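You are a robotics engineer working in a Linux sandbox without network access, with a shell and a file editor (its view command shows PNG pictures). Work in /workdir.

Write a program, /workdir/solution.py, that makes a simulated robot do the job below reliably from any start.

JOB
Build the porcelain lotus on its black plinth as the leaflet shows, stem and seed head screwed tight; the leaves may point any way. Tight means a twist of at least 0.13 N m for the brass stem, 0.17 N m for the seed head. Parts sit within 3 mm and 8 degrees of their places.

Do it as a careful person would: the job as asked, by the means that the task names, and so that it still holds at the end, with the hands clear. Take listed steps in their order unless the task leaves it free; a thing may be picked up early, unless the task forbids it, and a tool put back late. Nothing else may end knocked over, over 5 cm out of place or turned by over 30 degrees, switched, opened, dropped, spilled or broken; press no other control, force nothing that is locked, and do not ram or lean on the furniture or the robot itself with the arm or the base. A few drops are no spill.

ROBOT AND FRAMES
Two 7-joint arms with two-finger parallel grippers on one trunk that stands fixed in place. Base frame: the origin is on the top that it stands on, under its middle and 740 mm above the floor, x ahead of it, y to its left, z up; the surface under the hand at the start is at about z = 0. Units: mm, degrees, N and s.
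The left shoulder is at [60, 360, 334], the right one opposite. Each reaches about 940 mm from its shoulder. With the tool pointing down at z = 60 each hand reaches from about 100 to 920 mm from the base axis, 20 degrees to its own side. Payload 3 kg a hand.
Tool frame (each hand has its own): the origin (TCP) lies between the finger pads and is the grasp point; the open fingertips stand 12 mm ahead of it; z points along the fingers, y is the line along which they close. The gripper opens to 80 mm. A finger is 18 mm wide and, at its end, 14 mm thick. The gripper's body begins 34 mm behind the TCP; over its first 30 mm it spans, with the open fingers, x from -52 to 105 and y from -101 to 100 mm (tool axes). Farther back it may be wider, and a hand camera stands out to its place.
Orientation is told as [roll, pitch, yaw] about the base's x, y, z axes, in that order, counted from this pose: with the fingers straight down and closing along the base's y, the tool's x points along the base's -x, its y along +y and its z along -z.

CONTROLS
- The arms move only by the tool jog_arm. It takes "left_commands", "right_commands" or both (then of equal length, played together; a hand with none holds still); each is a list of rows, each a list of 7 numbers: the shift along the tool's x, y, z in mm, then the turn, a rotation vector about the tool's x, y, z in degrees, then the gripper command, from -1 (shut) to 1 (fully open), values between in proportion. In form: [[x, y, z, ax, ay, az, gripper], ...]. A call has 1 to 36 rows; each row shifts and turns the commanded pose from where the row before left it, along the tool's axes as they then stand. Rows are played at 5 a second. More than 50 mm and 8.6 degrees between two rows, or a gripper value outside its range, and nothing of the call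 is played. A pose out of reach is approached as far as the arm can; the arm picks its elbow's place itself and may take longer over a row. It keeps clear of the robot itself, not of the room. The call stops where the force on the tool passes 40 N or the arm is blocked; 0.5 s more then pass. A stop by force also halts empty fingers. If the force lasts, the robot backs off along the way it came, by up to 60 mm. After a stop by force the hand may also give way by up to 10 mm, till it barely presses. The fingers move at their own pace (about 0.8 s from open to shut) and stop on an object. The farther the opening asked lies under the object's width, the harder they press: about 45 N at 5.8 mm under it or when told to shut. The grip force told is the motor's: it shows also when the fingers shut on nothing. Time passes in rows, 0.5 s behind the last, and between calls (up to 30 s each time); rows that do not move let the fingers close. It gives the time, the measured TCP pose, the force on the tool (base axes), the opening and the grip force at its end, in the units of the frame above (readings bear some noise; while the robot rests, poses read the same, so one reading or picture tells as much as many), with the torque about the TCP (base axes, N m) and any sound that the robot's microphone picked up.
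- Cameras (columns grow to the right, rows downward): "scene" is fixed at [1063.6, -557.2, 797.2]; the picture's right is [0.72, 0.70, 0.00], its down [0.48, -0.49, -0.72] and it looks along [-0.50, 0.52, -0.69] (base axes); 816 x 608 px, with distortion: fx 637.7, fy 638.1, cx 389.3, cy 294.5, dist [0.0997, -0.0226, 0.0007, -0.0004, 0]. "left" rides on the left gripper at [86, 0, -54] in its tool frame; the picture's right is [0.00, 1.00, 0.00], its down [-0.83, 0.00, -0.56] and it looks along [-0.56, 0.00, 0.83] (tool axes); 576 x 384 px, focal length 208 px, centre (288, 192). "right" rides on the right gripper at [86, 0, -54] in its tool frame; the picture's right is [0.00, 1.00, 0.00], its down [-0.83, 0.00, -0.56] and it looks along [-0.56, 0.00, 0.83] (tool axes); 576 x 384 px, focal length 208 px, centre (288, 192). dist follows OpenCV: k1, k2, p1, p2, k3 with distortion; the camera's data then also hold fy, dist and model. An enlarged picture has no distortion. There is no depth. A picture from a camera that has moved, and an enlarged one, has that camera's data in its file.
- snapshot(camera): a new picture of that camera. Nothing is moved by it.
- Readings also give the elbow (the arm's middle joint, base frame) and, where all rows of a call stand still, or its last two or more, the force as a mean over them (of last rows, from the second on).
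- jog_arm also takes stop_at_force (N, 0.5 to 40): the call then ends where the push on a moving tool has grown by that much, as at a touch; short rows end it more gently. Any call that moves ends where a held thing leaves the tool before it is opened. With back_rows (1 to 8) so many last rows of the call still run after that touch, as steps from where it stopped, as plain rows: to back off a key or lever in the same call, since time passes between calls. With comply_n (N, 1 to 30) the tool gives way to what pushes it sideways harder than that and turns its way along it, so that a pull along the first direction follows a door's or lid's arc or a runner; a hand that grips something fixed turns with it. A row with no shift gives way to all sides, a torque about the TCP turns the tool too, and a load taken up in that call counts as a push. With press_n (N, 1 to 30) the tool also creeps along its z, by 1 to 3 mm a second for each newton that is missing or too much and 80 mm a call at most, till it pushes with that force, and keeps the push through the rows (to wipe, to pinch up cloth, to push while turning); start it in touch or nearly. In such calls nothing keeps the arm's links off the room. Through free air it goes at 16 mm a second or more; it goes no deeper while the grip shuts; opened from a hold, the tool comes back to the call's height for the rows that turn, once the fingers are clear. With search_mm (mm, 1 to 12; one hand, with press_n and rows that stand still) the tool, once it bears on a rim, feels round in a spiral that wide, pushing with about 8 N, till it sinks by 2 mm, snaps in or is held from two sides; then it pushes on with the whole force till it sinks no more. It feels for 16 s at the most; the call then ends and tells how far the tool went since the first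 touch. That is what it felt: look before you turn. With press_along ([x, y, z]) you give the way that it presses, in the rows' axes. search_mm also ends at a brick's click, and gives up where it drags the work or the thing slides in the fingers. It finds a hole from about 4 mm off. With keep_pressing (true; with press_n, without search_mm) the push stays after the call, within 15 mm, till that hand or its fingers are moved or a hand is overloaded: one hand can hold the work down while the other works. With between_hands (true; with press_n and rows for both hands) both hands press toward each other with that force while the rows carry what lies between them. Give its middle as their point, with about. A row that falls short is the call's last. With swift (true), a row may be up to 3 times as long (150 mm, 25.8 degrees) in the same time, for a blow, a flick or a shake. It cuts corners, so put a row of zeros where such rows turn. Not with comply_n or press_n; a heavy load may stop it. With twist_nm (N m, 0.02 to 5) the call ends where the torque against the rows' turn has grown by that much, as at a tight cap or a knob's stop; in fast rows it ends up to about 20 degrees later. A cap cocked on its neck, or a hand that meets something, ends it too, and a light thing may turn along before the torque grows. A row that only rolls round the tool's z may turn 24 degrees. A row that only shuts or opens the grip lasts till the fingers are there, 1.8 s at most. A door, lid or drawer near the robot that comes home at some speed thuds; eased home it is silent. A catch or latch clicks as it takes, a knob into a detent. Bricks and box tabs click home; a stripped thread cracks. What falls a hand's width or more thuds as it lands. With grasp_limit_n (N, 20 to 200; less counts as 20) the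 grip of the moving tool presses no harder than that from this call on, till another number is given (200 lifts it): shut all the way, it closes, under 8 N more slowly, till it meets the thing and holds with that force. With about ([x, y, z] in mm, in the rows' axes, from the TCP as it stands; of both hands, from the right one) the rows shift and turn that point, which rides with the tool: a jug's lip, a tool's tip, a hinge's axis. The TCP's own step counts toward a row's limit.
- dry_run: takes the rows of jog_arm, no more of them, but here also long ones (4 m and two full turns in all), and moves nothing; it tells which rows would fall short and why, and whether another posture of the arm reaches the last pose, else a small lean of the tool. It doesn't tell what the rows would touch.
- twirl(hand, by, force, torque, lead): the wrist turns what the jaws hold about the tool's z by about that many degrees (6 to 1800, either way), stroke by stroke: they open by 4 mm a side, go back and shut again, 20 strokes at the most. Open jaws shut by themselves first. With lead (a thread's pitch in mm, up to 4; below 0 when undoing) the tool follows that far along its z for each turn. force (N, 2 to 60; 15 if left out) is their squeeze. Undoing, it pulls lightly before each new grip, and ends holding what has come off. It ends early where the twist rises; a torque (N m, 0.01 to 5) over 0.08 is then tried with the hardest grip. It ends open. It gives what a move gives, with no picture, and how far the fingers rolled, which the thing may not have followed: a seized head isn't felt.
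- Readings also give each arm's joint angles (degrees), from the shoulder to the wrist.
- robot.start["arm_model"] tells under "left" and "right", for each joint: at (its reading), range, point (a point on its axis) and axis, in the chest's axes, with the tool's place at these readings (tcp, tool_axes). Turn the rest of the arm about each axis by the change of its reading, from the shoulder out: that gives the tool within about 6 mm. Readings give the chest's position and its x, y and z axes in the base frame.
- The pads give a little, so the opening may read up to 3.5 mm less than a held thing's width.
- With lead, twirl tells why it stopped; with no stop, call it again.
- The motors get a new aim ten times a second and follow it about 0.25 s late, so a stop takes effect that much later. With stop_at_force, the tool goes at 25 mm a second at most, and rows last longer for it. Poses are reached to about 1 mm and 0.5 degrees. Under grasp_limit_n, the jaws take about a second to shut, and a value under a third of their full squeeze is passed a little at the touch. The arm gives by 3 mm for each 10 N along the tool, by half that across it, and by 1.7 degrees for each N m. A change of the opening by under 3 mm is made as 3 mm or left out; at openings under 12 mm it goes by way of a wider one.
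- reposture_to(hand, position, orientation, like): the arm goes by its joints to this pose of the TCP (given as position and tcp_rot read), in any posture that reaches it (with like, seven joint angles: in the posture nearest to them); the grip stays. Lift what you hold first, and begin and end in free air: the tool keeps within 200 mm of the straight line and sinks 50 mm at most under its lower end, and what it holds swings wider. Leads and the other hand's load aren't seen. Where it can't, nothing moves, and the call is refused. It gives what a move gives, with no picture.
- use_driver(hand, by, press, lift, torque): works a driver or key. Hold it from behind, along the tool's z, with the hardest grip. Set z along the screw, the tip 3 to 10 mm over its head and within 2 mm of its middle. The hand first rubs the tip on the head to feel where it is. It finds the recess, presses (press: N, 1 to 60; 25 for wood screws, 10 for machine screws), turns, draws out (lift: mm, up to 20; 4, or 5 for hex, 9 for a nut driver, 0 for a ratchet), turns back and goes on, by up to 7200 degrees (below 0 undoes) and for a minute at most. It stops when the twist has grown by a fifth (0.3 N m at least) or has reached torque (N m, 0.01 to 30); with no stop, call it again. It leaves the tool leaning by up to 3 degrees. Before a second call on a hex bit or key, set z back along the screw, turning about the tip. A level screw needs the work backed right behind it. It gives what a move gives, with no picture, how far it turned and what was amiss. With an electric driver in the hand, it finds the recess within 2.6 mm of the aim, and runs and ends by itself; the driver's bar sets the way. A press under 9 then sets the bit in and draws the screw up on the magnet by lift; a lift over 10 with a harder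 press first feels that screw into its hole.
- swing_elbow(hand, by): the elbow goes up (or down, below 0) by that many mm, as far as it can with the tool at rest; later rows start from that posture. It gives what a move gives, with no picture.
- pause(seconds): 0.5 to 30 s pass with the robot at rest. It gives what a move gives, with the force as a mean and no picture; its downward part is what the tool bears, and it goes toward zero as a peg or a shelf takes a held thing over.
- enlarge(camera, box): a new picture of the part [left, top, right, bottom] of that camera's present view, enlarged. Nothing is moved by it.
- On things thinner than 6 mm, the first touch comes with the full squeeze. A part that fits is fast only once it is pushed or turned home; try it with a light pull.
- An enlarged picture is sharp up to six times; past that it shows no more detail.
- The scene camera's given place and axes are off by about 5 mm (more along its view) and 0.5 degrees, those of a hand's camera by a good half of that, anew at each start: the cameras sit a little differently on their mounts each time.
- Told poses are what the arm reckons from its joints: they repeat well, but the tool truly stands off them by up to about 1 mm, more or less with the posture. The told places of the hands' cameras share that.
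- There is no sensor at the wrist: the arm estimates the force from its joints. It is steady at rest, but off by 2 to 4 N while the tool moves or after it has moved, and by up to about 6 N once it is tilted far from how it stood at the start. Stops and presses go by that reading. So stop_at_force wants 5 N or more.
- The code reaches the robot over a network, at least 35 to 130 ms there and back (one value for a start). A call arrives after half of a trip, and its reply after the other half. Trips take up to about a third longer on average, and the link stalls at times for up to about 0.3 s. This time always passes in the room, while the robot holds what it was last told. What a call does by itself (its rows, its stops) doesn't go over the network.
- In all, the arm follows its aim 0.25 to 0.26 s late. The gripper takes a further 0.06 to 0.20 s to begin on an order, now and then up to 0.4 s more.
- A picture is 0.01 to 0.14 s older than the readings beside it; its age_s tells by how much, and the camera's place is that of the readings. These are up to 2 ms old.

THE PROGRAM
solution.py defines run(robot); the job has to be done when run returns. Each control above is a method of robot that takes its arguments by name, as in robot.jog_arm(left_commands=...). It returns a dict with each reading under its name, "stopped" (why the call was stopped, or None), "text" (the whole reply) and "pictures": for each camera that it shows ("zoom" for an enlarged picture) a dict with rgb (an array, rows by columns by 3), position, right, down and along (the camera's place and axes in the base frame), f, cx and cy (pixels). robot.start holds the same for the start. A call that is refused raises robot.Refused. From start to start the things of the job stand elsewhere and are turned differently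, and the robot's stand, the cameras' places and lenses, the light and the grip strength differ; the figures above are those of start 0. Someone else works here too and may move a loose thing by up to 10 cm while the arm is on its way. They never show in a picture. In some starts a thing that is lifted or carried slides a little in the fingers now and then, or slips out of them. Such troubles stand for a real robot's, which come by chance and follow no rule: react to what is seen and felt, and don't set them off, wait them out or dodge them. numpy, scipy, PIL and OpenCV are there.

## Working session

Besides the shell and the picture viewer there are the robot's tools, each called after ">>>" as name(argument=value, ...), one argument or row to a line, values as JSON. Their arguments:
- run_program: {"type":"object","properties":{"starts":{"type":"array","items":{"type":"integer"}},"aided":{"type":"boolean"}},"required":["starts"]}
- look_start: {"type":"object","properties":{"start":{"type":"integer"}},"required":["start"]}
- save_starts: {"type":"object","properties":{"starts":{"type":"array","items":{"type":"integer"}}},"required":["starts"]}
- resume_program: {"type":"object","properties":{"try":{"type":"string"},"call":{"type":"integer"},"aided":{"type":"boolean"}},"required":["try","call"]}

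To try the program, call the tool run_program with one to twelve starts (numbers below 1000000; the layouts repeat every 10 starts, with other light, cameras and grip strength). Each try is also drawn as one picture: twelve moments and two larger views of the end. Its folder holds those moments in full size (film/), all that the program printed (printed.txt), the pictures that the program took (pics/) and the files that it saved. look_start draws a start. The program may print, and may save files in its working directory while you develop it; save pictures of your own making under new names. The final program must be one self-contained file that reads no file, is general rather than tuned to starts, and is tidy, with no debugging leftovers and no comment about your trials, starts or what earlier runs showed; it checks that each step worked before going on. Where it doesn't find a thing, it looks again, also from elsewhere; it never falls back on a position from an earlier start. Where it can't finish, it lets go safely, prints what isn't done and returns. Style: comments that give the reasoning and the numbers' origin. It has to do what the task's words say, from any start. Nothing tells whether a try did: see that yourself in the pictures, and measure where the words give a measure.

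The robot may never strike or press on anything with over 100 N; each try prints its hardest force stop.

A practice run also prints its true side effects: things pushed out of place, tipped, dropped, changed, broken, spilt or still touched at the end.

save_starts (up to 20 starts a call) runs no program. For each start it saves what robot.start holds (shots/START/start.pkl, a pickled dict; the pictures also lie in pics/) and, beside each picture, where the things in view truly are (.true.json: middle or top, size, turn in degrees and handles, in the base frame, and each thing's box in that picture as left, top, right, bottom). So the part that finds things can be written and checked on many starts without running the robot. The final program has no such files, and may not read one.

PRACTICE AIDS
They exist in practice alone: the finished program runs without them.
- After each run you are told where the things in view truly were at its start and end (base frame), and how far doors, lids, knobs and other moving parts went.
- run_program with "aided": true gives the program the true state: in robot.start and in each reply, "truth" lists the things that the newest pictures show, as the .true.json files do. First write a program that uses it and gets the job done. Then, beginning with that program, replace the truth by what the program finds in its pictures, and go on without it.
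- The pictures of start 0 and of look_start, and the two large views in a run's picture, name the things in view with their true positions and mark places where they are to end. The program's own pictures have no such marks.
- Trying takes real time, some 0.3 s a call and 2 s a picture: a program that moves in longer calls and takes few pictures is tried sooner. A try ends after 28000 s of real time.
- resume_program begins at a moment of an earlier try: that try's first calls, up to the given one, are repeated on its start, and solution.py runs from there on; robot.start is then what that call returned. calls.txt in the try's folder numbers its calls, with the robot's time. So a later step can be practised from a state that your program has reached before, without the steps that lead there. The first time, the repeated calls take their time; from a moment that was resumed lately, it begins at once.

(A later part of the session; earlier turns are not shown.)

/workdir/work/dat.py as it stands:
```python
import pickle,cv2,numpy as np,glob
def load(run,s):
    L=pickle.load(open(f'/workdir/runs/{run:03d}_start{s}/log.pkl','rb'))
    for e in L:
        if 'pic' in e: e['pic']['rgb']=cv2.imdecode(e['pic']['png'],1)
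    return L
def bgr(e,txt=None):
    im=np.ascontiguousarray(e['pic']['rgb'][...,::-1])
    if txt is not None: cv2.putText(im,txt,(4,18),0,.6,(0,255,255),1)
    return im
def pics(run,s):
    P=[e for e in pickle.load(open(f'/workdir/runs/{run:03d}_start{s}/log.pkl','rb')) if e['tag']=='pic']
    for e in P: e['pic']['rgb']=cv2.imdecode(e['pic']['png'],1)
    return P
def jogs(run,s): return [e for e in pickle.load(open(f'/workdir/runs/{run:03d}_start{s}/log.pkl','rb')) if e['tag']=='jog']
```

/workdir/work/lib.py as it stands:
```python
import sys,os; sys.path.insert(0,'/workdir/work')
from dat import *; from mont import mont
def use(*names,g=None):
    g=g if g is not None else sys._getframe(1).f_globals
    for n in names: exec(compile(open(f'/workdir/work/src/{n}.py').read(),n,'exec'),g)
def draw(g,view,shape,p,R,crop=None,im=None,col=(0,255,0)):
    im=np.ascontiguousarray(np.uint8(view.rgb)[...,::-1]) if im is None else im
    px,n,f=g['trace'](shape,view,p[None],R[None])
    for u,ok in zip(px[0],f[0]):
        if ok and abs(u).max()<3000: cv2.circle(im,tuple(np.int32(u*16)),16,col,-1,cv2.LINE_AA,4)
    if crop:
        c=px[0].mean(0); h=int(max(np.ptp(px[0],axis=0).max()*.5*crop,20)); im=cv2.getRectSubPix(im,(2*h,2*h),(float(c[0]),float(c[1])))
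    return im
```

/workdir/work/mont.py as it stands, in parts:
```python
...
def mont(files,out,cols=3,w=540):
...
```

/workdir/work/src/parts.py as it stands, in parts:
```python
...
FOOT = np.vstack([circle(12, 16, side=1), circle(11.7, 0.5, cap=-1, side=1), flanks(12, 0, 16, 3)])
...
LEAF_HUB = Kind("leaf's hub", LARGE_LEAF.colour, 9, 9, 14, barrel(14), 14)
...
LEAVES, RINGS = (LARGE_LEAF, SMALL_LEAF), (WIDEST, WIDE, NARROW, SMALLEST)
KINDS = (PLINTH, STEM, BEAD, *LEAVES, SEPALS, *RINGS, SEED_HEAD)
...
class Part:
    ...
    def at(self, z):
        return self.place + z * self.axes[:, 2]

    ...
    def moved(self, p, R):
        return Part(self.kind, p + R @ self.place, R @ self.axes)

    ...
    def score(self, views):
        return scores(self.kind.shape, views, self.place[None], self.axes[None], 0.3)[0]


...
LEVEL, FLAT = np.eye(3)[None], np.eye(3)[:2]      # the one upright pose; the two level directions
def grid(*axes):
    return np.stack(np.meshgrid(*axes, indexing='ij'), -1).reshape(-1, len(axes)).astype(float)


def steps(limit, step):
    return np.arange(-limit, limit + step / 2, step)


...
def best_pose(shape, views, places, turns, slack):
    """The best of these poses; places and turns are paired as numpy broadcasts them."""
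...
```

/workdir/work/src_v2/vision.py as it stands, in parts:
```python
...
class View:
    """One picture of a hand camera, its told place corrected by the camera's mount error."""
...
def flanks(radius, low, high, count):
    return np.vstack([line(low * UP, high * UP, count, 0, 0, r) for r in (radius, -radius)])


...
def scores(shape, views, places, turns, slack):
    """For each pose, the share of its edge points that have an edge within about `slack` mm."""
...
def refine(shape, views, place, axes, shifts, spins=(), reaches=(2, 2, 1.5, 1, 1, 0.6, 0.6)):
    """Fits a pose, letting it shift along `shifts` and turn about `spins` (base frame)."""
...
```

```bash
cd /workdir; for s in 40 41 42 44 46 47 48; do echo $s; grep "look_at.*stem" runs/019_start$s/log.txt | head -8 | awk '{print}' | sed 's/ ax .* yaw 0.0//' | cut -c1-120; done
```

```text
40
[  56.5]   #11 look_at 0.61 stem [470.71 -10.13  34.68] TRUE [470.0, -10.0, 125.0] yaw 157.0 tilt 0
[  67.0]   #12 look_at 0.60 stem [470.73 -10.16  33.72] TRUE [470.0, -10.0, 125.0] yaw -80.0 tilt 0
[  77.5]   #13 look_at 0.60 stem [468.03 -11.99  33.4 ] TRUE [470.0, -10.0, 124.0] yaw 43.0 tilt 0
[  88.1]   #14 look_at 0.59 stem [466.96 -17.1   31.99] TRUE [470.0, -14.0, 123.0] yaw 167.0 tilt 0
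[  99.5]   #15 look_at 0.46 stem [468.41 -21.55  30.5 ] TRUE [465.0, -24.0, 122.0] yaw -69.0 tilt 0
[ 109.1]   #16 look_at 0.59 stem [467.28 -27.51  28.84] TRUE [467.0, -27.0, 121.0] yaw 53.0 tilt 0
[ 119.6]   #17 look_at 0.57 stem [463.31 -30.75  28.09] TRUE [467.0, -27.0, 121.0] yaw -155.0 tilt 0
[ 212.5]   #20 look_at 0.64 stem [465.35 -27.87  31.92] TRUE [464.0, -28.0, 121.0] yaw -167.0 tilt 0
41
[  57.0]   #11 look_at 0.59 stem [465.9  -13.4   34.83] TRUE [470.0, -10.0, 126.0] yaw 158.0 tilt 0
[  68.4]   #12 look_at 0.64 stem [464.46 -19.46  33.4 ] TRUE [465.0, -19.0, 125.0] yaw -80.0 tilt 0
[  78.7]   #13 look_at 0.61 stem [464.57 -19.47  32.69] TRUE [465.0, -19.0, 124.0] yaw 43.0 tilt 0
[  89.5]   #14 look_at 0.60 stem [460.49 -22.81  31.01] TRUE [465.0, -19.0, 123.0] yaw 166.0 tilt 0
[ 100.7]   #15 look_at 0.62 stem [455.24 -31.93  28.34] TRUE [457.0, -30.0, 122.0] yaw -62.0 tilt 0
[ 112.0]   #16 look_at 0.62 stem [453.97 -35.26  28.41] TRUE [456.0, -34.0, 122.0] yaw 62.0 tilt 0
[ 122.8]   #17 look_at 0.57 stem [450.72 -39.86  27.29] TRUE [456.0, -35.0, 121.0] yaw -154.0 tilt 0
[ 181.8]   #20 look_at 0.67 stem [450.21 -30.43  31.51] TRUE [450.0, -30.0, 121.0] yaw -163.0 tilt 0
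42
[  61.5]   #11 look_at 0.64 stem [469.57  38.52  35.69] TRUE [470.0, 40.0, 126.0] yaw 159.0 tilt 0
[  73.4]   #12 look_at 0.66 stem [469.68  38.2   34.84] TRUE [470.0, 40.0, 125.0] yaw -79.0 tilt 0
[  84.7]   #13 look_at 0.65 stem [469.74  38.17  33.74] TRUE [470.0, 39.0, 124.0] yaw 45.0 tilt 0
[  96.0]   #14 look_at 0.66 stem [469.48  37.94  33.21] TRUE [470.0, 39.0, 123.0] yaw 169.0 tilt 0
[ 107.5]   #15 look_at 0.65 stem [469.71  38.17  32.24] TRUE [470.0, 39.0, 122.0] yaw -66.0 tilt 0
[ 117.9]   #16 look_at 0.65 stem [470.01  38.06  31.52] TRUE [470.0, 39.0, 121.0] yaw 57.0 tilt 0
[ 128.8]   #17 look_at 0.67 stem [470.07  38.27  30.74] TRUE [470.0, 39.0, 121.0] yaw -144.0 tilt 0
44
[  58.5]   #11 look_at 0.62 stem [470.74  -9.87  35.59] TRUE [470.0, -11.0, 126.0] yaw 158.0 tilt 0
[  69.4]   #12 look_at 0.64 stem [471.05 -10.07  34.95] TRUE [471.0, -11.0, 125.0] yaw -80.0 tilt 0
[  81.1]   #13 look_at 0.62 stem [471.52 -10.39  34.04] TRUE [471.0, -11.0, 124.0] yaw 43.0 tilt 0
[  92.9]   #14 look_at 0.60 stem [471.53 -10.28  33.55] TRUE [471.0, -11.0, 123.0] yaw 167.0 tilt 0
[ 103.5]   #15 look_at 0.65 stem [471.53 -10.68  32.64] TRUE [471.0, -11.0, 122.0] yaw -70.0 tilt 0
[ 115.5]   #16 look_at 0.64 stem [471.46 -10.66  31.78] TRUE [471.0, -11.0, 121.0] yaw 53.0 tilt 0
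[ 127.2]   #17 look_at 0.64 stem [471.73 -10.18  30.99] TRUE [472.0, -11.0, 121.0] yaw -146.0 tilt 0
46
[  58.8]   #11 look_at 0.59 stem [466.84  38.25  34.7 ] TRUE [471.0, 41.0, 125.0] yaw 159.0 tilt 0
[  70.2]   #12 look_at 0.57 stem [466.4   34.18  34.44] TRUE [467.0, 34.0, 125.0] yaw -78.0 tilt 0
[  81.7]   #13 look_at 0.59 stem [462.81  30.75  33.2 ] TRUE [467.0, 34.0, 124.0] yaw 46.0 tilt 0
[  91.7]   #14 look_at 0.57 stem [460.86  25.25  31.75] TRUE [462.0, 25.0, 123.0] yaw 170.0 tilt 0
[ 103.0]   #15 look_at 0.58 stem [461.27  25.57  31.95] TRUE [462.0, 25.0, 122.0] yaw -66.0 tilt 0
[ 113.8]   #16 look_at 0.60 stem [457.91  22.33  30.82] TRUE [462.0, 25.0, 121.0] yaw 58.0 tilt 0
[ 125.1]   #17 look_at 0.56 stem [456.16  17.7   29.99] TRUE [457.0, 17.0, 121.0] yaw -156.0 tilt 0
[ 181.5]   #23 look_at 0.45 stem [441.85  40.9   30.83] TRUE [444.0, 42.0, 121.0] yaw -170.0 tilt 0
47
[  59.1]   #11 look_at 0.58 stem [466.21 -13.12  35.06] TRUE [470.0, -10.0, 126.0] yaw 158.0 tilt 0
[  70.7]   #12 look_at 0.44 stem [466.53 -19.63  33.28] TRUE [465.0, -22.0, 125.0] yaw -78.0 tilt 0
[  81.3]   #13 look_at 0.58 stem [465.47 -23.54  33.01] TRUE [466.0, -23.0, 124.0] yaw 46.0 tilt 0
[  90.3]   #14 look_at 0.57 stem [462.59 -25.92  31.93] TRUE [466.0, -23.0, 123.0] yaw 170.0 tilt 0
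[ 101.9]   #15 look_at 0.56 stem [461.41 -30.52  31.38] TRUE [462.0, -30.0, 122.0] yaw -65.0 tilt 0
[ 112.8]   #16 look_at 0.60 stem [457.79 -33.55  30.73] TRUE [462.0, -30.0, 121.0] yaw 58.0 tilt 0
[ 124.3]   #17 look_at 0.55 stem [463.35 -37.72  30.51] TRUE [464.0, -38.0, 121.0] yaw -161.0 tilt 0
[ 182.5]   #19 look_at 0.57 stem [461.23 -20.91  32.27] TRUE [461.0, -22.0, 121.0] yaw -171.0 tilt 0
48
[  59.8]   #11 look_at 0.61 stem [466.57 -13.85  34.91] TRUE [470.0, -10.0, 125.0] yaw 158.0 tilt 0
[  71.8]   #12 look_at 0.55 stem [465.04 -21.18  33.12] TRUE [465.0, -20.0, 125.0] yaw -80.0 tilt 0
[  82.6]   #13 look_at 0.61 stem [461.05 -24.31  31.81] TRUE [465.0, -20.0, 124.0] yaw 43.0 tilt 0
[  94.8]   #14 look_at 0.41 stem [461.89 -30.39  30.06] TRUE [458.0, -34.0, 123.0] yaw 173.0 tilt 0
[ 106.1]   #15 look_at 0.58 stem [459.35 -37.1   28.5 ] TRUE [460.0, -36.0, 122.0] yaw -65.0 tilt 0
[ 117.6]   #16 look_at 0.56 stem [459.46 -37.    28.17] TRUE [460.0, -36.0, 121.0] yaw 58.0 tilt 0
[ 128.8]   #17 look_at 0.61 stem [459.47 -37.51  27.19] TRUE [460.0, -37.0, 121.0] yaw -160.0 tilt 0
[ 180.3]   #20 look_at 0.64 stem [459.17 -32.27  32.3 ] TRUE [458.0, -32.0, 121.0] yaw -159.0 tilt 0
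```

```bash
cd /workdir/work; cat > t_la.py <<'E'
from lib import *
use('motion','vision','parts','hand')
ims=[]
for s,n in ((41,11),(41,14),(48,13),(42,11)):
    e=pics(19,s)[n]; v=View(e['pic'],e['mount']); ims.append(bgr(e,f'{s} {n}'))
mont(ims,'a.png',2,576)
E
python3 t_la.py
```

```text
(no output)
```

View /workdir/work/a.png

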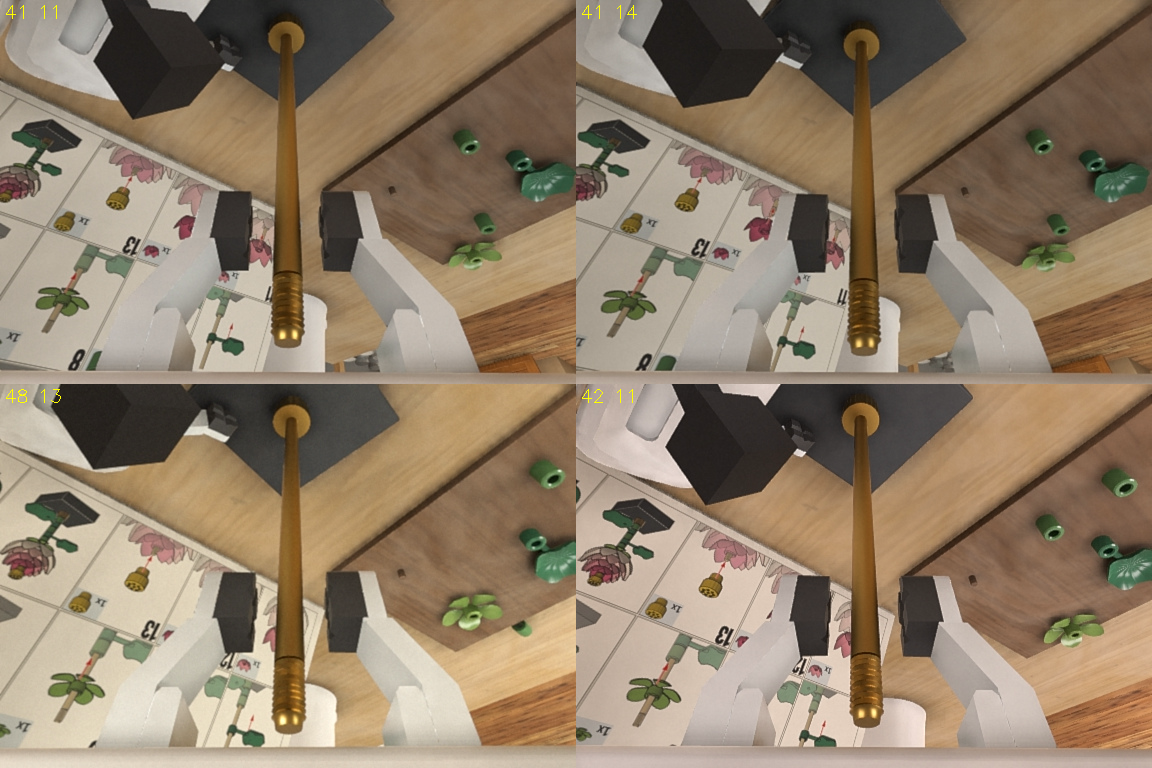

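```bash
cd /workdir/work; cat > t_la.py <<'E'
from lib import *
use('motion','vision','parts','hand')
np.set_printoptions(suppress=True, precision=1, linewidth=200)
ROD=np.vstack([FOOT, flanks(4.1,20,165,16)])
for s in (40,41,42,43,44,46,47,48):
    P=pics(19,s); out=[]
    for k,n in enumerate(range(11,18)):
        e=P[n]; v=View(e['pic'],e['mount'])
        t=[t for t in e['truth'] if 'brass' in t['name']][0]; c=np.array(t['centre'])
        z=34.85-k*4.85/6
        near=np.r_[e['p'][:2],z]
        res=[]
        for shape in (FOOT,ROD):
            places=near+grid(steps(8,1),steps(8,1),[0])
            place,ax=best_pose(shape,[v],places,LEVEL,1.2)
            place,ax=refine(shape,[v],place,ax,FLAT)
            d=(place-c)[:2]; 
            res.append(f"{d@e['R'][:2,0]:5.1f},{d@e['R'][:2,1]:4.1f} {scores(shape,[v],place[None],LEVEL,.3)[0]:.2f}")
        out.append(res)
    for j in range(2): print(s,' | '.join(o[j] for o in out))
E
python3 t_la.py
```

```text
40   0.6, 0.8 0.63 |   0.7, 0.8 0.66 |   0.7, 0.6 0.63 |   1.0, 0.7 0.67 |   0.4, 1.1 0.66 |   0.9, 0.8 0.68 |   0.6, 0.7 0.69
40   0.6, 0.7 0.65 |   0.6, 0.7 0.65 |   0.7, 0.5 0.65 |   1.0, 0.5 0.68 |   0.4, 0.9 0.70 |   0.8, 0.7 0.70 |   0.6, 0.6 0.69
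41  -1.0,-0.0 0.69 |  -0.4, 0.1 0.68 |  -0.3, 0.2 0.69 |  -0.3, 0.0 0.68 |  -1.1, 0.4 0.70 |  -1.3,-0.2 0.69 |  -1.4, 0.2 0.70
41  -1.0,-0.0 0.69 |  -0.4, 0.0 0.71 |  -0.4, 0.1 0.70 |  -0.3,-0.0 0.69 |  -1.2, 0.4 0.72 |  -1.3,-0.3 0.69 |  -1.4, 0.2 0.70
42  -1.3, 1.2 0.64 |  -1.4, 1.6 0.65 |  -0.6, 0.9 0.68 |  -1.1, 0.9 0.69 |  -0.7, 0.9 0.66 |  -0.6, 1.1 0.69 |  -0.6, 1.0 0.68
42  -1.3, 1.0 0.68 |  -1.5, 1.3 0.67 |  -0.6, 0.6 0.69 |  -1.1, 0.7 0.67 |  -0.7, 0.7 0.68 |  -0.7, 0.8 0.69 |  -0.6, 0.7 0.69
43   0.0,-1.0 0.67 |  -0.3,-1.3 0.67 |  -0.9,-1.4 0.66 |  -0.1,-1.5 0.68 |  -0.5,-1.4 0.70 |  -0.8,-1.4 0.69 |  -0.2,-0.9 0.68
43  -0.0,-0.7 0.67 |  -0.4,-1.1 0.68 |  -0.9,-1.1 0.68 |  -0.1,-1.3 0.69 |  -0.5,-1.1 0.70 |  -0.8,-1.1 0.70 |  -0.2,-0.7 0.70
44   1.1,-0.7 0.68 |   0.4,-1.1 0.67 |   0.6,-0.4 0.68 |   0.5,-0.5 0.66 |   0.4,-0.2 0.70 |   0.3,-0.2 0.70 |  -0.0,-1.1 0.70
44   1.1,-0.5 0.70 |   0.4,-0.8 0.67 |   0.5,-0.2 0.67 |   0.5,-0.3 0.67 |   0.3, 0.0 0.70 |   0.3,-0.1 0.69 |   0.0,-0.9 0.70
46  -0.3,-0.9 0.66 |  -0.4,-0.5 0.63 |  -0.4,-0.6 0.64 |  -0.3,-1.1 0.64 |  -0.3,-1.0 0.65 |  -0.2,-1.1 0.65 |  -0.1,-1.3 0.64
46  -0.3,-0.8 0.67 |  -0.5,-0.6 0.66 |  -0.4,-0.5 0.66 |  -0.3,-1.0 0.65 |  -0.3,-0.9 0.67 |  -0.2,-1.0 0.66 |  -0.2,-1.1 0.65
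47   0.1,-0.7 0.66 |  -0.5,-0.8 0.64 |  -0.3,-0.4 0.64 |  -0.6,-0.6 0.64 |  -0.7,-0.4 0.62 |  -0.3,-0.6 0.64 |  -0.5,-1.0 0.66
47   0.1,-0.4 0.68 |  -0.5,-0.6 0.67 |  -0.3,-0.1 0.66 |  -0.6,-0.4 0.64 |  -0.6,-0.1 0.67 |  -0.3,-0.4 0.64 |  -0.5,-0.8 0.64
48  -0.3, 0.5 0.66 |  -0.3, 0.8 0.64 |  -0.4, 0.6 0.65 |   0.2, 0.1 0.68 |   0.1, 0.3 0.66 |   0.0, 0.3 0.67 |   0.5,-0.2 0.67
48  -0.3, 0.6 0.66 |  -0.3, 0.9 0.67 |  -0.5, 0.7 0.66 |   0.2, 0.1 0.68 |   0.1, 0.3 0.65 |   0.0, 0.3 0.68 |   0.4,-0.1 0.68
```

```bash
cd /workdir; grep -v "turn \|fit_plinth\|look_at" runs/019_start48/log.txt | sed -n '12,140p' | cut -c1-190
```

```text
[  33.1]     felt stem [  0.99   0.18 154.5 ] ax [ -0.37  -0.07 -57.3 ] yaw 72.7
[  33.1]   #10 look_in_hand 0.56 stem [468.88  -9.36  48.5 ] ax [ 0.58  0.18 57.29] yaw 22.5 TRUE [469.0, -9.0, 139.0] yaw -157.0 tilt 0
[  33.1]     held stem [  1.08  -0.01 154.8 ] ax [ -0.4    0.   -57.29] yaw 15.0 w 8.0
[  37.4]    jog thread right stopped in row 1 (right hand): the force on the tool changed [] [] [470.6, -10.1, 189.7] [0.2, -3.3, -0.4] 8.0
[  37.4]   threaded base [470.25  -9.96  34.89] lowest 35.0 tcp [470.6 -10.1 189.7] (np.float64(22.80026180005237), array([ 0.1, -0.3,  0. ])) [0.2, -3.3, -0.4]
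[  48.8]   hold left [472.4  16.9  42.2] [-4.8, -3.4, 21.9]
[ 141.5]    jog tighten_foot right stopped in row 2 (left hand): the force on the tool passed i [] [] [462.7, -51.2, 45.4] [0.5, -3.0, -0.3] 36.0
[ 143.3] SETBACK in tighten_foot the jaws did not close on the stem's foot
[ 160.6] ALL inspect lotus_plin:21/73/0 brass_stem:121/-159/0
[ 160.6]   #18 inspect 0.23 stem [460.7  -20.4   24.36] ax [ 0.   0.  57.3] yaw 0.0 TRUE [458.0, -32.0, 121.0] yaw -159.0 tilt 0
[ 164.0] ALL inspect lotus_plin:21/73/0 brass_stem:121/-159/0
[ 164.0]   #19 inspect 0.67 stem [458.92 -31.27  31.24] ax [ 0.   0.  57.3] yaw 0.0 TRUE [458.0, -32.0, 121.0] yaw -159.0 tilt 0
[ 170.4]   hold left [467.5  -6.2  42.5] [-3.2, -5.4, 21.8]
[ 224.6]    jog tighten_foot right stopped in row 1 (right hand): the held thing left the tool; [] [] [453.8, -34.6, 45.2] [0.9, -3.0, 0.1] 0.7
[ 224.6] SETBACK in tighten_foot the jaws did not close on the stem's foot
[ 239.4] ALL inspect lotus_plin:21/74/0 brass_stem:121/-173/0
[ 239.4]   #24 inspect 0.28 stem [446.9  -22.67  43.43] ax [ 0.   0.  57.3] yaw 0.0 TRUE [450.0, -9.0, 121.0] yaw -173.0 tilt 0
[ 242.8] ALL inspect lotus_plin:21/74/0 brass_stem:121/-173/0
[ 242.8]   #25 inspect 0.65 stem [450.6   -7.91  31.11] ax [ 0.   0.  57.3] yaw 0.0 TRUE [450.0, -9.0, 121.0] yaw -173.0 tilt 0
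[ 249.3]   hold left [460.1  18.1  42.4] [-4.4, -3.7, 22.8]
[ 309.1] SETBACK in tighten_foot the jaws did not close on the stem's foot
[ 324.7] ALL inspect lotus_plin:21/85/0 brass_stem:121/-162/0
[ 324.7]   #30 inspect 0.71 stem [443.41   6.23  34.3 ] ax [ 0.   0.  57.3] yaw 0.0 TRUE [444.0, 11.0, 121.0] yaw -162.0 tilt 0
[ 331.2]   hold left [446.8  32.5  42.4] [-4.6, -3.9, 22.1]
[ 456.6] ALL inspect lotus_plin:21/81/0 brass_stem:121/-166/0
[ 456.6]   #38 inspect 0.68 stem [438.89   5.69  31.28] ax [ 0.   0.  57.3] yaw 0.0 TRUE [439.0, 6.0, 121.0] yaw -166.0 tilt 0
[ 456.6] == 1 bead elbows [[118.8, -341.1, 655.1], [165.9, 358.1, 643.0]]
[ 463.8]   #43 recognise bead at [ 424.   -430.99   20.  ] 0.43 bead [ 412.46 -433.89   19.  ] ax [57.29 -0.65  0.  ] yaw -0.6 TRUE [423.0, -434.0, 9.0] yaw 176.0 tilt 90
[ 463.8]   grasp right [ 421.46 -434.     22.  ] (np.float64(-0.6524267180904957), array([0., 0., 0.]))
[ 467.3]   #44 line_up 0.43 bead [ 421.02 -425.79    9.  ] ax [ -4.79 -57.1    0.  ] yaw -94.8 TRUE [423.0, -434.0, 9.0] yaw 176.0 tilt 90
[ 467.3]   grasp right [ 420.27 -434.76   12.  ] (np.float64(85.20744676497401), array([ 0.,  0., -0.]))
[ 473.9]   #45 line_up 0.62 bead [ 423.88 -424.79    9.  ] ax [ -3.89 -57.16  -0.  ] yaw -93.9 TRUE [423.0, -434.0, 9.0] yaw 176.0 tilt 90
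[ 483.2]     picked bead [-8.52 -0.07  3.87] ax [57.29  0.5   0.2 ] yaw -179.3 w 16.4 40.2
[ 487.9]   #46 look_in_hand 0.75 bead [460.57 -55.15 248.33] ax [-13.84  41.61  36.88] yaw 108.5 TRUE [458.0, -48.0, 253.0] yaw 95.0 tilt 50
[ 487.9]     held bead [-7.67 -0.    2.41] ax [57.3  -0.01  0.04] yaw 179.8 w 16.4
[ 489.3]   #47 post [439.33   5.85   0.  ] plinth [438.58   6.61   0.  ]
[ 491.7]   #48 look_in_hand 0.73 bead [439.78   5.47 222.72] ax [-0.49 -0.06 57.3 ] yaw 107.4 TRUE [439.0, 7.0, 231.0] yaw 99.0 tilt 1
[ 491.7]     held bead [-7.92 -0.04  2.53] ax [57.3   0.13  0.22] yaw 179.8 w 16.4
[ 496.2]    jog thread right stopped in row 1 (right hand): the force on the tool changed [] [] [440.1, 3.1, 204.3] [1.9, -2.7, 1.0] 16.4
[ 499.6]    jog thread right stopped in row 1 (right hand): the force on the tool changed [] [] [439.8, 3.1, 204.5] [1.3, -4.6, 1.8] 16.4
[ 502.2]    jog thread right stopped in row 1 (right hand): the force on the tool changed [] [] [440.1, 3.1, 204.5] [0.8, -6.4, 1.4] 16.4
[ 506.4]    jog thread right stopped in row 1 (right hand): the force on the tool changed [] [] [440.4, 3.1, 204.3] [1.4, -4.3, 0.3] 16.4
[ 508.9]    jog thread right stopped in row 1 (right hand): the force on the tool changed [] [] [440.8, 3.4, 204.6] [1.1, -6.5, 4.3] 16.4
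[ 512.3]    jog thread right stopped in row 1 (right hand): the force on the tool changed [] [] [440.1, 3.2, 204.3] [0.9, -5.5, 1.0] 16.4
[ 516.5]    jog thread right stopped in row 1 (right hand): the force on the tool changed [] [] [440.8, 3.1, 204.1] [-0.7, -2.6, 1.2] 16.4
[ 520.6]    jog thread right stopped in row 1 (right hand): the force on the tool changed [] [] [440.2, 3.5, 204.5] [1.7, -5.7, 0.2] 16.4
[ 528.5]   threaded base [439.4    4.91  94.68] lowest 94.4 tcp [440.2   2.5 102.6] (np.float64(-71.71523400238289), array([ 0.29, 90.08, -0.  ])) [1.2, -3.5, 2.8]
[ 535.1] ALL inspect lotus_plin:21/81/0 stem_bead:55/98/0 brass_stem:121/-166/0
[ 535.1]   #49 inspect 0.54 bead [438.4    5.8   45.79] ax [ 0.   0.  57.3] yaw 0.0 TRUE [439.0, 6.0, 55.0] yaw 98.0 tilt 0
[ 535.1] == 2 large leaf elbows [[113.0, -340.0, 656.0], [165.9, 358.1, 643.0]]
[ 542.3]   #54 recognise large leaf at [ 608.   -343.88   20.  ] 0.78 large leaf [ 610.44 -280.09   10.  ] ax [-0.  -0.  57.3] yaw -92.5 TRUE [608.0, -327.0, 17.0] yaw -92.0 tilt 0
[ 542.3]   grasp right [ 610.44 -280.09   27.5 ] (np.float64(-82.46713769421908), array([ 0., 40., -0.]))
[ 547.6]   #55 line_up 0.65 large leaf [ 609.92 -281.08   10.  ] ax [-0.  -0.  57.3] yaw -92.4 TRUE [608.0, -327.0, 17.0] yaw -92.0 tilt 0
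[ 556.7]     picked large leaf [-11.49   0.07  13.85] ax [ 36.6   -0.23 -44.08] yaw -10.4 w 16.8 40.0
[ 559.7]   #56 look_in_hand 0.69 leaf's hub [497.61  16.68 239.23] ax [-0.28 -1.51 57.28] yaw 0.1 TRUE [543.0, 17.0, 244.0] yaw 1.0 tilt 0
[ 559.7]     held large leaf [-9.99  0.23 12.31] ax [ 36.94  -1.33 -43.77] yaw -13.3 w 16.8
[ 561.0]   #57 post [439.3    6.02   0.  ] plinth [438.45   6.93   0.  ]
[ 562.4]   #58 look_in_hand 0.69 leaf's hub [438.8    6.71 223.1 ] ax [ 0.11 -1.43 57.28] yaw -0.1 TRUE [485.0, 7.0, 228.0] yaw 1.0 tilt 0
[ 562.4]     held large leaf [-9.96  0.33 12.37] ax [ 36.63  -1.8  -44.02] yaw -14.7 w 16.8
[ 570.2]   threaded base [439.76   6.67 103.51] lowest 103.4 tcp [440.    6.9 119.4] (np.float64(8.968898271931124), array([-2.  , 39.81,  0.  ])) [0.2, 0.1, 3.7]
[ 575.7] ALL inspect lotus_plin:21/81/0 large_lotu:68/2/4 stem_bead:55/99/0 brass_stem:121/-166/0
[ 575.7]   #59 inspect 0.50 large leaf [439.17   6.14  64.05] ax [ 0.   0.  57.3] yaw -1.3 TRUE [486.0, 7.0, 68.0] yaw 2.0 tilt 4
[ 575.7] == 3 bead elbows [[115.0, -339.1, 655.1], [165.9, 358.1, 643.0]]
[ 583.5]   #64 recognise bead at [ 554.   -220.47   20.  ] 0.77 bead [ 555.14 -220.54   10.  ] ax [-0.   0.  57.3] yaw 0.0 TRUE [555.0, -220.0, 19.0] yaw 90.0 tilt 0
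[ 583.5]   grasp right [ 555.14 -220.54   27.5 ] (np.float64(-29.999999999998153), array([ 0., 40.,  0.]))
[ 588.0]   #65 line_up 0.67 bead [ 555.39 -220.78   10.  ] ax [-0.   0.  57.3] yaw 0.0 TRUE [555.0, -220.0, 19.0] yaw 90.0 tilt 0
[ 595.5]     picked bead [-10.92  -0.05  14.07] ax [ 36.75   0.15 -43.96] yaw 30.2 w 17.1 40.0
[ 597.0]   #66 look_in_hand 0.66 bead [488.56 -23.66 239.46] ax [-0.43 -0.09 57.29] yaw -2.0 TRUE [488.0, -23.0, 247.0] yaw 90.0 tilt 0
[ 597.0]     held bead [-9.87  0.1  12.83] ax [ 36.99  -0.41 -43.76] yaw 28.5 w 17.1
[ 598.3]   #67 post [439.36   6.01   0.  ] plinth [438.54   7.04   0.  ]
[ 599.8]   #68 look_in_hand 0.62 bead [439.52   6.33 223.08] ax [-1.67 -1.99 57.24] yaw -2.6 TRUE [439.0, 6.0, 230.0] yaw 90.0 tilt 0
[ 599.8]     held bead [-9.79  0.62 12.79] ax [ 36.95  -2.32 -43.73] yaw 23.1 w 17.1
[ 607.7]   threaded base [439.43   5.92 102.3 ] lowest 102.4 tcp [440.1   5.5 118.4] (np.float64(-32.93855444220978), array([-2.41, 40.21,  0.  ])) [2.5, -0.2, 3.8]
[ 614.0] ALL inspect lotus_plin:21/81/0 large_lotu:68/2/5 stem_bead:88/93/4 stem_bead:55/99/0 brass_stem:121/-166/0
[ 614.0]   #69 inspect 0.49 bead [439.01   5.77  78.77] ax [ 0.   0.  57.3] yaw 0.0 TRUE [439.0, 6.0, 88.0] yaw 93.0 tilt 4
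[ 614.0] == 4 small leaf elbows [[115.1, -339.0, 655.2], [165.9, 358.1, 643.0]]
[ 620.9]   #74 recognise small leaf at [ 512.   -337.75   20.  ] 0.77 small leaf [ 510.09 -285.17   10.  ] ax [ 0.  -0.  57.3] yaw -86.4 TRUE [512.0, -321.0, 17.0] yaw -86.0 tilt 0
[ 620.9]   grasp right [ 510.09 -285.17   27.5 ] (np.float64(-76.44678727019135), array([-0., 40., -0.]))
[ 625.8]   #75 line_up 0.65 small leaf [ 510.07 -285.84   10.  ] ax [ 0.  -0.  57.3] yaw -86.2 TRUE [512.0, -321.0, 17.0] yaw -86.0 tilt 0
[ 635.3]     picked small leaf [-11.08  -0.07  13.81] ax [ 36.75   0.23 -43.95] yaw -9.3 w 16.8 39.9
[ 638.1]   #76 look_in_hand 0.67 leaf's hub [496.76  17.68 239.76] ax [ 0.03 -1.4  57.28] yaw -0.2 TRUE [532.0, 18.0, 245.0] yaw 1.0 tilt 0
[ 638.1]     held small leaf [-9.91  0.23 12.32] ax [ 37.    -1.31 -43.72] yaw -13.7 w 16.8
[ 639.3]   #77 post [439.23   5.82   0.  ] plinth [438.62   7.32   0.  ]
[ 640.9]   #78 look_in_hand 0.69 leaf's hub [439.39   5.8  221.53] ax [ 0.14 -2.41 57.24] yaw -0.3 TRUE [474.0, 6.0, 227.0] yaw 1.0 tilt 0
[ 640.9]     held small leaf [-9.72  0.43 12.27] ax [ 36.75  -2.15 -43.9 ] yaw -16.2 w 16.8
[ 648.1]   threaded base [439.66   6.06 104.15] lowest 103.7 tcp [440.1   6.3 119.8] (np.float64(9.522061010341233), array([-2.33, 40.11, -0.  ])) [2.8, -0.8, 3.7]
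[ 652.8] ALL inspect lotus_plin:21/81/0 large_lotu:68/3/5 stem_bead:88/94/4 small_lotu:101/2/4 stem_bead:55/99/0 brass_stem:121/-166/0
[ 652.8]   #79 inspect 0.52 small leaf [438.85   5.95  96.35] ax [ 0.   0.  57.3] yaw -0.9 TRUE [475.0, 7.0, 101.0] yaw 2.0 tilt 4
[ 652.8] == 5 bead elbows [[115.0, -336.1, 655.0], [165.9, 358.1, 643.0]]
[ 660.7]   #84 recognise bead at [ 670.   -370.37   20.  ] 0.67 bead [ 671.81 -370.47    0.  ] ax [ 0.  -0.  57.3] yaw 0.0 TRUE [672.0, -370.0, 9.0] yaw -10.0 tilt 0
[ 660.7]   grasp right [ 671.81 -370.47   17.5 ] (np.float64(-60.00000000000645), array([-0., 40.,  0.]))
[ 666.2]   #85 line_up 0.58 bead [ 672.21 -371.06    0.  ] ax [ 0.  -0.  57.3] yaw 0.0 TRUE [672.0, -370.0, 9.0] yaw -10.0 tilt 0
[ 669.6]    jog pick_up right stopped in row 1 (right hand): the force on the tool changed [] [] [675.3, -376.3, 25.2] [1.4, -1.1, 2.4] 31.5
[ 670.7] SETBACK in pick_up something is in the way to the bead
[ 679.3] ALL inspect lotus_plin:21/81/0 large_lotu:68/3/5 stem_bead:88/94/4 small_lotu:101/2/4 stem_bead:55/99/0 brass_stem:121/-166/0
[ 679.3]   #86 inspect 0.24 bead [439.18   6.11 108.01] ax [ 0.   0.  57.3] yaw 0.0 TRUE [439.0, 6.0, 88.0] yaw 94.0 tilt 4
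[ 683.5] ALL inspect lotus_plin:21/81/0 large_lotu:68/3/5 stem_bead:88/94/4 small_lotu:101/2/4 stem_bead:55/99/0 brass_stem:121/-166/0
[ 683.5]   #87 inspect 0.19 bead [440.16   6.95 106.35] ax [ 0.   0.  57.3] yaw 0.0 TRUE [439.0, 6.0, 88.0] yaw 94.0 tilt 4
[ 690.4]   #92 recognise bead at [ 668.   -369.47   20.  ] 0.65 bead [ 671.95 -370.22    0.  ] ax [ 0.  -0.  57.3] yaw 0.0 TRUE [672.0, -370.0, 9.0] yaw -10.0 tilt 0
[ 690.4]   grasp right [ 671.95 -370.22   17.5 ] (np.float64(150.00000000000168), array([ 0., 40., -0.]))
[ 697.6]   #93 line_up 0.63 bead [ 671.35 -369.93    0.  ] ax [ 0.  -0.  57.3] yaw 0.0 TRUE [672.0, -370.0, 9.0] yaw -10.0 tilt 0
[ 700.8]    jog pick_up right stopped in row 1 (right hand): the force on the tool changed [] [] [665.4, -366.5, 25.5] [0.5, 0.6, -0.2] 32.2
[ 702.0] SETBACK in pick_up something is in the way to the bead
[ 711.3] ALL inspect lotus_plin:21/81/0 large_lotu:68/3/5 stem_bead:88/94/4 small_lotu:101/2/4 stem_bead:55/99/0 brass_stem:121/-166/0
[ 711.3]   #94 inspect 0.25 bead [439.03   5.91 108.09] ax [ 0.   0.  57.3] yaw 0.0 TRUE [439.0, 6.0, 88.0] yaw 94.0 tilt 4
[ 714.9] ALL inspect lotus_plin:21/81/0 large_lotu:68/3/5 stem_bead:88/94/4 small_lotu:101/2/4 stem_bead:55/99/0 brass_stem:121/-166/0
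[ 714.9]   #95 inspect 0.18 bead [440.2    6.66 104.74] ax [ 0.   0.  57.3] yaw 0.0 TRUE [439.0, 6.0, 88.0] yaw 94.0 tilt 4
[ 721.6]   #100 recognise bead at [ 668.   -368.58   20.  ] 0.68 bead [ 671.88 -370.4     0.  ] ax [ 0.  -0.  57.3] yaw -0.0 TRUE [672.0, -370.0, 9.0] yaw -10.0 tilt 0
[ 721.6]   grasp right [ 671.88 -370.4    17.5 ] (np.float64(170.0000000000004), array([ 0., 40., -0.]))
[ 729.2]   #101 line_up 0.60 bead [ 671.31 -370.18    0.  ] ax [ 0.  -0.  57.3] yaw -0.0 TRUE [672.0, -370.0, 9.0] yaw -10.0 tilt 0
[ 738.5]     picked bead [-11.2    0.05  13.97] ax [ 36.68  -0.15 -44.02] yaw -170.8 w 16.8 40.7
[ 744.2]   #102 look_in_hand 0.64 bead [490.09 -23.04 239.65] ax [-1.2  -2.4  57.23] yaw 157.5 TRUE [489.0, -23.0, 247.0] yaw 148.0 tilt 0
[ 744.2]     held bead [-9.85  0.65 12.68] ax [ 36.42  -2.6  -44.15] yaw -177.7 w 16.8
[ 745.5]   #103 post [439.23   5.86   0.  ] plinth [438.46   7.27   0.  ]
[ 747.0]   #104 look_in_hand 0.59 bead [439.25   6.13 222.62] ax [-1.89 -3.55 57.15] yaw 157.5 TRUE [438.0, 6.0, 229.0] yaw 148.0 tilt 0
[ 747.0]     held bead [-9.62  1.01 12.54] ax [ 36.34  -3.93 -44.12] yaw 178.5 w 16.8
[ 751.3]    jog thread right stopped in row 1 (right hand): the force on the tool changed [] [] [440.2, 5.9, 214.7] [-0.4, -1.9, 1.4] 16.8
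[ 754.7]    jog thread right stopped in row 1 (right hand): the force on the tool changed [] [] [439.9, 5.7, 214.4] [1.0, -1.5, -0.2] 16.8
[ 758.9]    jog thread right stopped in row 1 (right hand): the force on the tool changed [] [] [439.3, 5.4, 212.5] [2.6, -4.3, 0.7] 16.8
[ 762.3]    jog thread right stopped in row 1 (right hand): the force on the tool changed [] [] [439.6, 5.0, 213.4] [-0.9, -3.3, -0.3] 16.8
[ 766.5]    jog thread right stopped in row 1 (right hand): the force on the tool changed [] [] [440.0, 6.8, 212.0] [-2.4, -4.5, 2.2] 16.8
[ 770.6]    jog thread right stopped in row 1 (right hand): the force on the tool changed [] [] [439.4, 5.2, 211.1] [-0.2, -2.7, 1.0] 16.8
[ 775.0]    jog thread right stopped in row 1 (right hand): the force on the tool changed [] [] [439.7, 5.5, 202.9] [-2.5, -2.5, 0.4] 16.8
[ 775.0]   threaded base [439.18   5.72 187.07] lowest 112.3 tcp [439.7   5.5 202.9] (np.float64(-33.07288385092528), array([-4.27, 39.45,  0.  ])) [-2.5, -2.5, 0.4]
[ 779.9] ALL inspect lotus_plin:21/79/0 stem_bead:120/168/4 large_lotu:68/4/5 stem_bead:88/94/4 small_lotu:101/5/5 stem_bead:55/97/0 brass_stem:121/-168/0
[ 779.9]   #105 inspect 0.55 bead [437.27   5.33 111.11] ax [ 0.   0.  57.3] yaw 0.0 TRUE [437.0, 6.0, 120.0] yaw 168.0 tilt 4
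[ 779.9] == 6 sepal ring elbows [[113.1, -336.9, 656.0], [164.0, 358.0, 643.0]]
[ 787.1]   #110 recognise sepal ring at [ 406.   -346.56   20.  ] 0.80 sepal ring [ 406.6  -346.87   10.  ] ax [ 0.   0.  57.3] yaw 18.5 TRUE [407.0, -344.0, 16.0] yaw 90.0 tilt 0
[ 787.1]   grasp right [ 406.6  -346.87   27.5 ] (np.float64(0.0), array([-0.,  0.,  0.]))
```

```bash
cd /workdir/work; cat > mk_hand.py <<'E'
from lib import *
out=[]
for s in (40,41,42,43,44,46,47,48):
    P=pics(19,s); prev=None
    for i,e in enumerate(P):
        if e['ctx'].endswith('look_in_hand') and e['held'][0]!='stem':
            first=P[i-1]['ctx'].endswith('line_up')
            if first: prev=e['held']
            e=dict(e); e['picked']=prev; e['s']=s; e['first']=first; e['pic']=dict(e['pic']); del e['pic']['rgb']
            out.append(e)
pickle.dump(out,open('hand019.pkl','wb')); print(len(out))
E
python3 mk_hand.py
cat > t_hand.py <<'E'
from lib import *
use('motion','vision','parts','hand')
np.set_printoptions(suppress=True, precision=1, linewidth=200)
D=pickle.load(open('hand019.pkl','rb'))
K={k.name:k for k in KINDS}
from collections import defaultdict
res=defaultdict(list)
for e in D:
    e['pic']['rgb']=cv2.imdecode(e['pic']['png'],1); v=View(e['pic'],e['mount']); p,R=e['p'],e['R']
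    kind=K[e['picked'][0]]; was=Part(LEAF_HUB if kind in LEAVES else kind,*e['picked'][1:]).moved(p,R)
    pl,ax=refine(was.kind.shape,[v],was.place,was.axes,R.T[::2],was.axes[:,2] if was.kind.period else ())
    a=Part(was.kind,pl,ax)
    pl,ax=refine(was.kind.shape,[v],was.place,was.axes,R.T[::2],[R[:,1],was.axes[:,2]] if was.kind.period else R[:,1])
    b=Part(was.kind,pl,ax)
    sight=(was.at(9)-v.eye); sight/=np.linalg.norm(sight); acr=np.cross(R[:,1],sight)
    d=a.at(9)-was.at(9); sw=np.degrees(np.cross(was.axes[:,2],b.axes[:,2])@R[:,1])
    key=was.kind.name+(' lying' if abs(e['picked'][2][0,2])>.95 else '')
    res[key].append((e['s'],e['n'],d@sight,d@acr,a.score([v]),sw,b.score([v])-a.score([v])))
for k,r in res.items():
    r=np.array(r); print(k,len(r)); print('  depth',r[:,2]); print('  across',r[:,3]); print('  score',np.int32(r[:,4]*100)); print('  swing',r[:,5]); print('  gain',np.int32(r[:,6]*100))
E
python3 t_hand.py
```

```text
99
bead 26
  depth [-1.5 -1.7 -1.8 -1.7 -1.7 -1.6 -1.2 -1.3 -1.5 -1.6 -1.  -1.  -1.8 -1.9 -1.7 -1.9 -1.3 -1.3 -1.6 -1.7 -1.6 -1.6 -1.6 -1.6 -1.4 -1.4]
  across [-0.4 -0.4 -0.2 -0.3 -0.4 -0.4 -0.1 -0.2  0.  -0.  -0.1 -0.1 -0.6 -0.6 -0.9 -0.9 -1.3 -1.3 -0.7 -0.7 -0.9 -1.  -0.3 -0.3 -0.4 -0.4]
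  score [66 66 63 64 66 66 67 65 65 65 68 62 66 63 69 62 69 69 65 64 64 60 67 63 67 64]
  swing [-0.2  0.  -0.1  0.2 -0.2  0.3 -0.4 -0.1 -0.4 -0.  -1.  -0.6 -0.1 -0.  -0.2  0.1 -0.3 -0.  -0.2  0.   0.   0.3 -0.3  0.1 -0.2  0.1]
  gain [ 0  0  0 -1  0  0  0  0  0  0  0  1  0  0  0  0  0  0  0  0  0  0  0  0  0  0]
leaf's hub 22
  depth [-1.9 -2.  -2.  -2.1 -1.4 -1.6 -0.8 -0.9 -1.9 -2.  -1.6 -1.7 -1.9 -2.  -1.6 -0.7 -1.5 -1.6 -2.1 -2.3 -2.  -2. ]
  across [-0.5 -0.5 -0.7 -0.7 -0.1 -0.1 -0.1 -0.1 -0.8 -0.7 -0.7 -0.7 -1.7 -1.7 -1.  -1.  -1.1 -1.1 -0.3 -0.3 -0.5 -0.5]
  score [65 67 65 70 70 67 56 63 70 69 64 65 69 69 65 66 68 69 67 67 66 70]
  swing [-0.2  0.2  0.2  0.1 -0.5  0.   4.1  4.5 -0.4  0.  -0.1 -0.1 -3.8  0.1  3.6  4.2 -0.1  0.2 -0.4  0.1 -0.1  0. ]
  gain [  0   0   0   0   0   0   8   8   0   0   0   0 -14   0   5   3   0   0   0   0   0   0]
sepal ring 10
  depth [-2.1 -1.9 -1.  -0.9 -2.6 -2.1 -1.2 -0.8  0.3  0.3]
  across [ 0.1  0.1 -0.2  0.5 -0.6 -0.6 -0.3 -0.3  0.3  0.3]
  score [41 38 39 33 43 43 46 46 39 38]
  swing [-2.1 -1.3  2.6  2.1 -3.4 -2.8 -0.6 -0.9  0.1  0.7]
  gain [ 3  1  0 -1  0  0 -2 -3  0 -1]
widest ring 11
  depth [ 1.   0.7  0.  -0.1  0.  -0.2  0.2 -0.7 -0.5  1.2  0.1]
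  across [-0.2  0.8 -0.1 -0.2 -0.2  0.1  0.2  0.3 -0.   0.7  0.3]
  score [10 33 26 39 40 43 41 39 40 35 17]
  swing [ 0.7  1.1  1.2 -0.2 -0.2  0.1  0.2  1.1  0.   1.2  0.6]
  gain [0 3 5 0 1 0 0 0 0 2 0]
wide ring 8
  depth [-0.   0.1 -0.1  0.   0.7  0.6 -1.3 -1.3]
  across [-0.6 -0.5 -0.3 -0.2  0.4  0.4 -0.   0.1]
  score [47 45 37 37 37 38 37 37]
  swing [-1.  -1.  -1.  -1.1  0.5 -0.  -0.1 -0.7]
  gain [-1  0  1  0 -1  0  0  1]
narrow ring 8
  depth [-0.2 -0.4 -0.6 -0.6 -0.9 -1.2 -1.8 -1.9]
  across [-0.3 -0.3 -0.1 -0.1 -0.  -0.  -0.4 -0.5]
  score [41 41 43 43 42 39 36 37]
  swing [-1.  -0.9  0.  -0.1 -1.  -1.5 -1.2 -1.4]
  gain [ 3  1  0  0  3  2 11 12]
smallest ring 8
  depth [-1.1 -1.  -1.8 -1.7 -1.5 -1.4 -1.7 -2.1]
  across [-0.1 -0.1 -0.7 -0.9 -0.5 -0.5 -0.3 -0.3]
  score [44 47 51 50 48 47 49 49]
  swing [-0.2 -0.7 -1.3 -1.2 -0.9 -1.1 -1.8 -2.4]
  gain [-1 -4  1  3  1  1  5  4]
bead lying 4
  depth [-0.6 -0.3 -1.6 -1.3]
  across [-0.6 -0.7 -0.7 -0.7]
  score [73 74 73 73]
  swing [-0.1 -0.4  0.2 -0. ]
  gain [0 0 0 0]
seed head 2
  depth [-0.3 -0.2]
  across [-0.4 -0.4]
  score [60 64]
  swing [-0.6 -0.6]
  gain [0 0]
```

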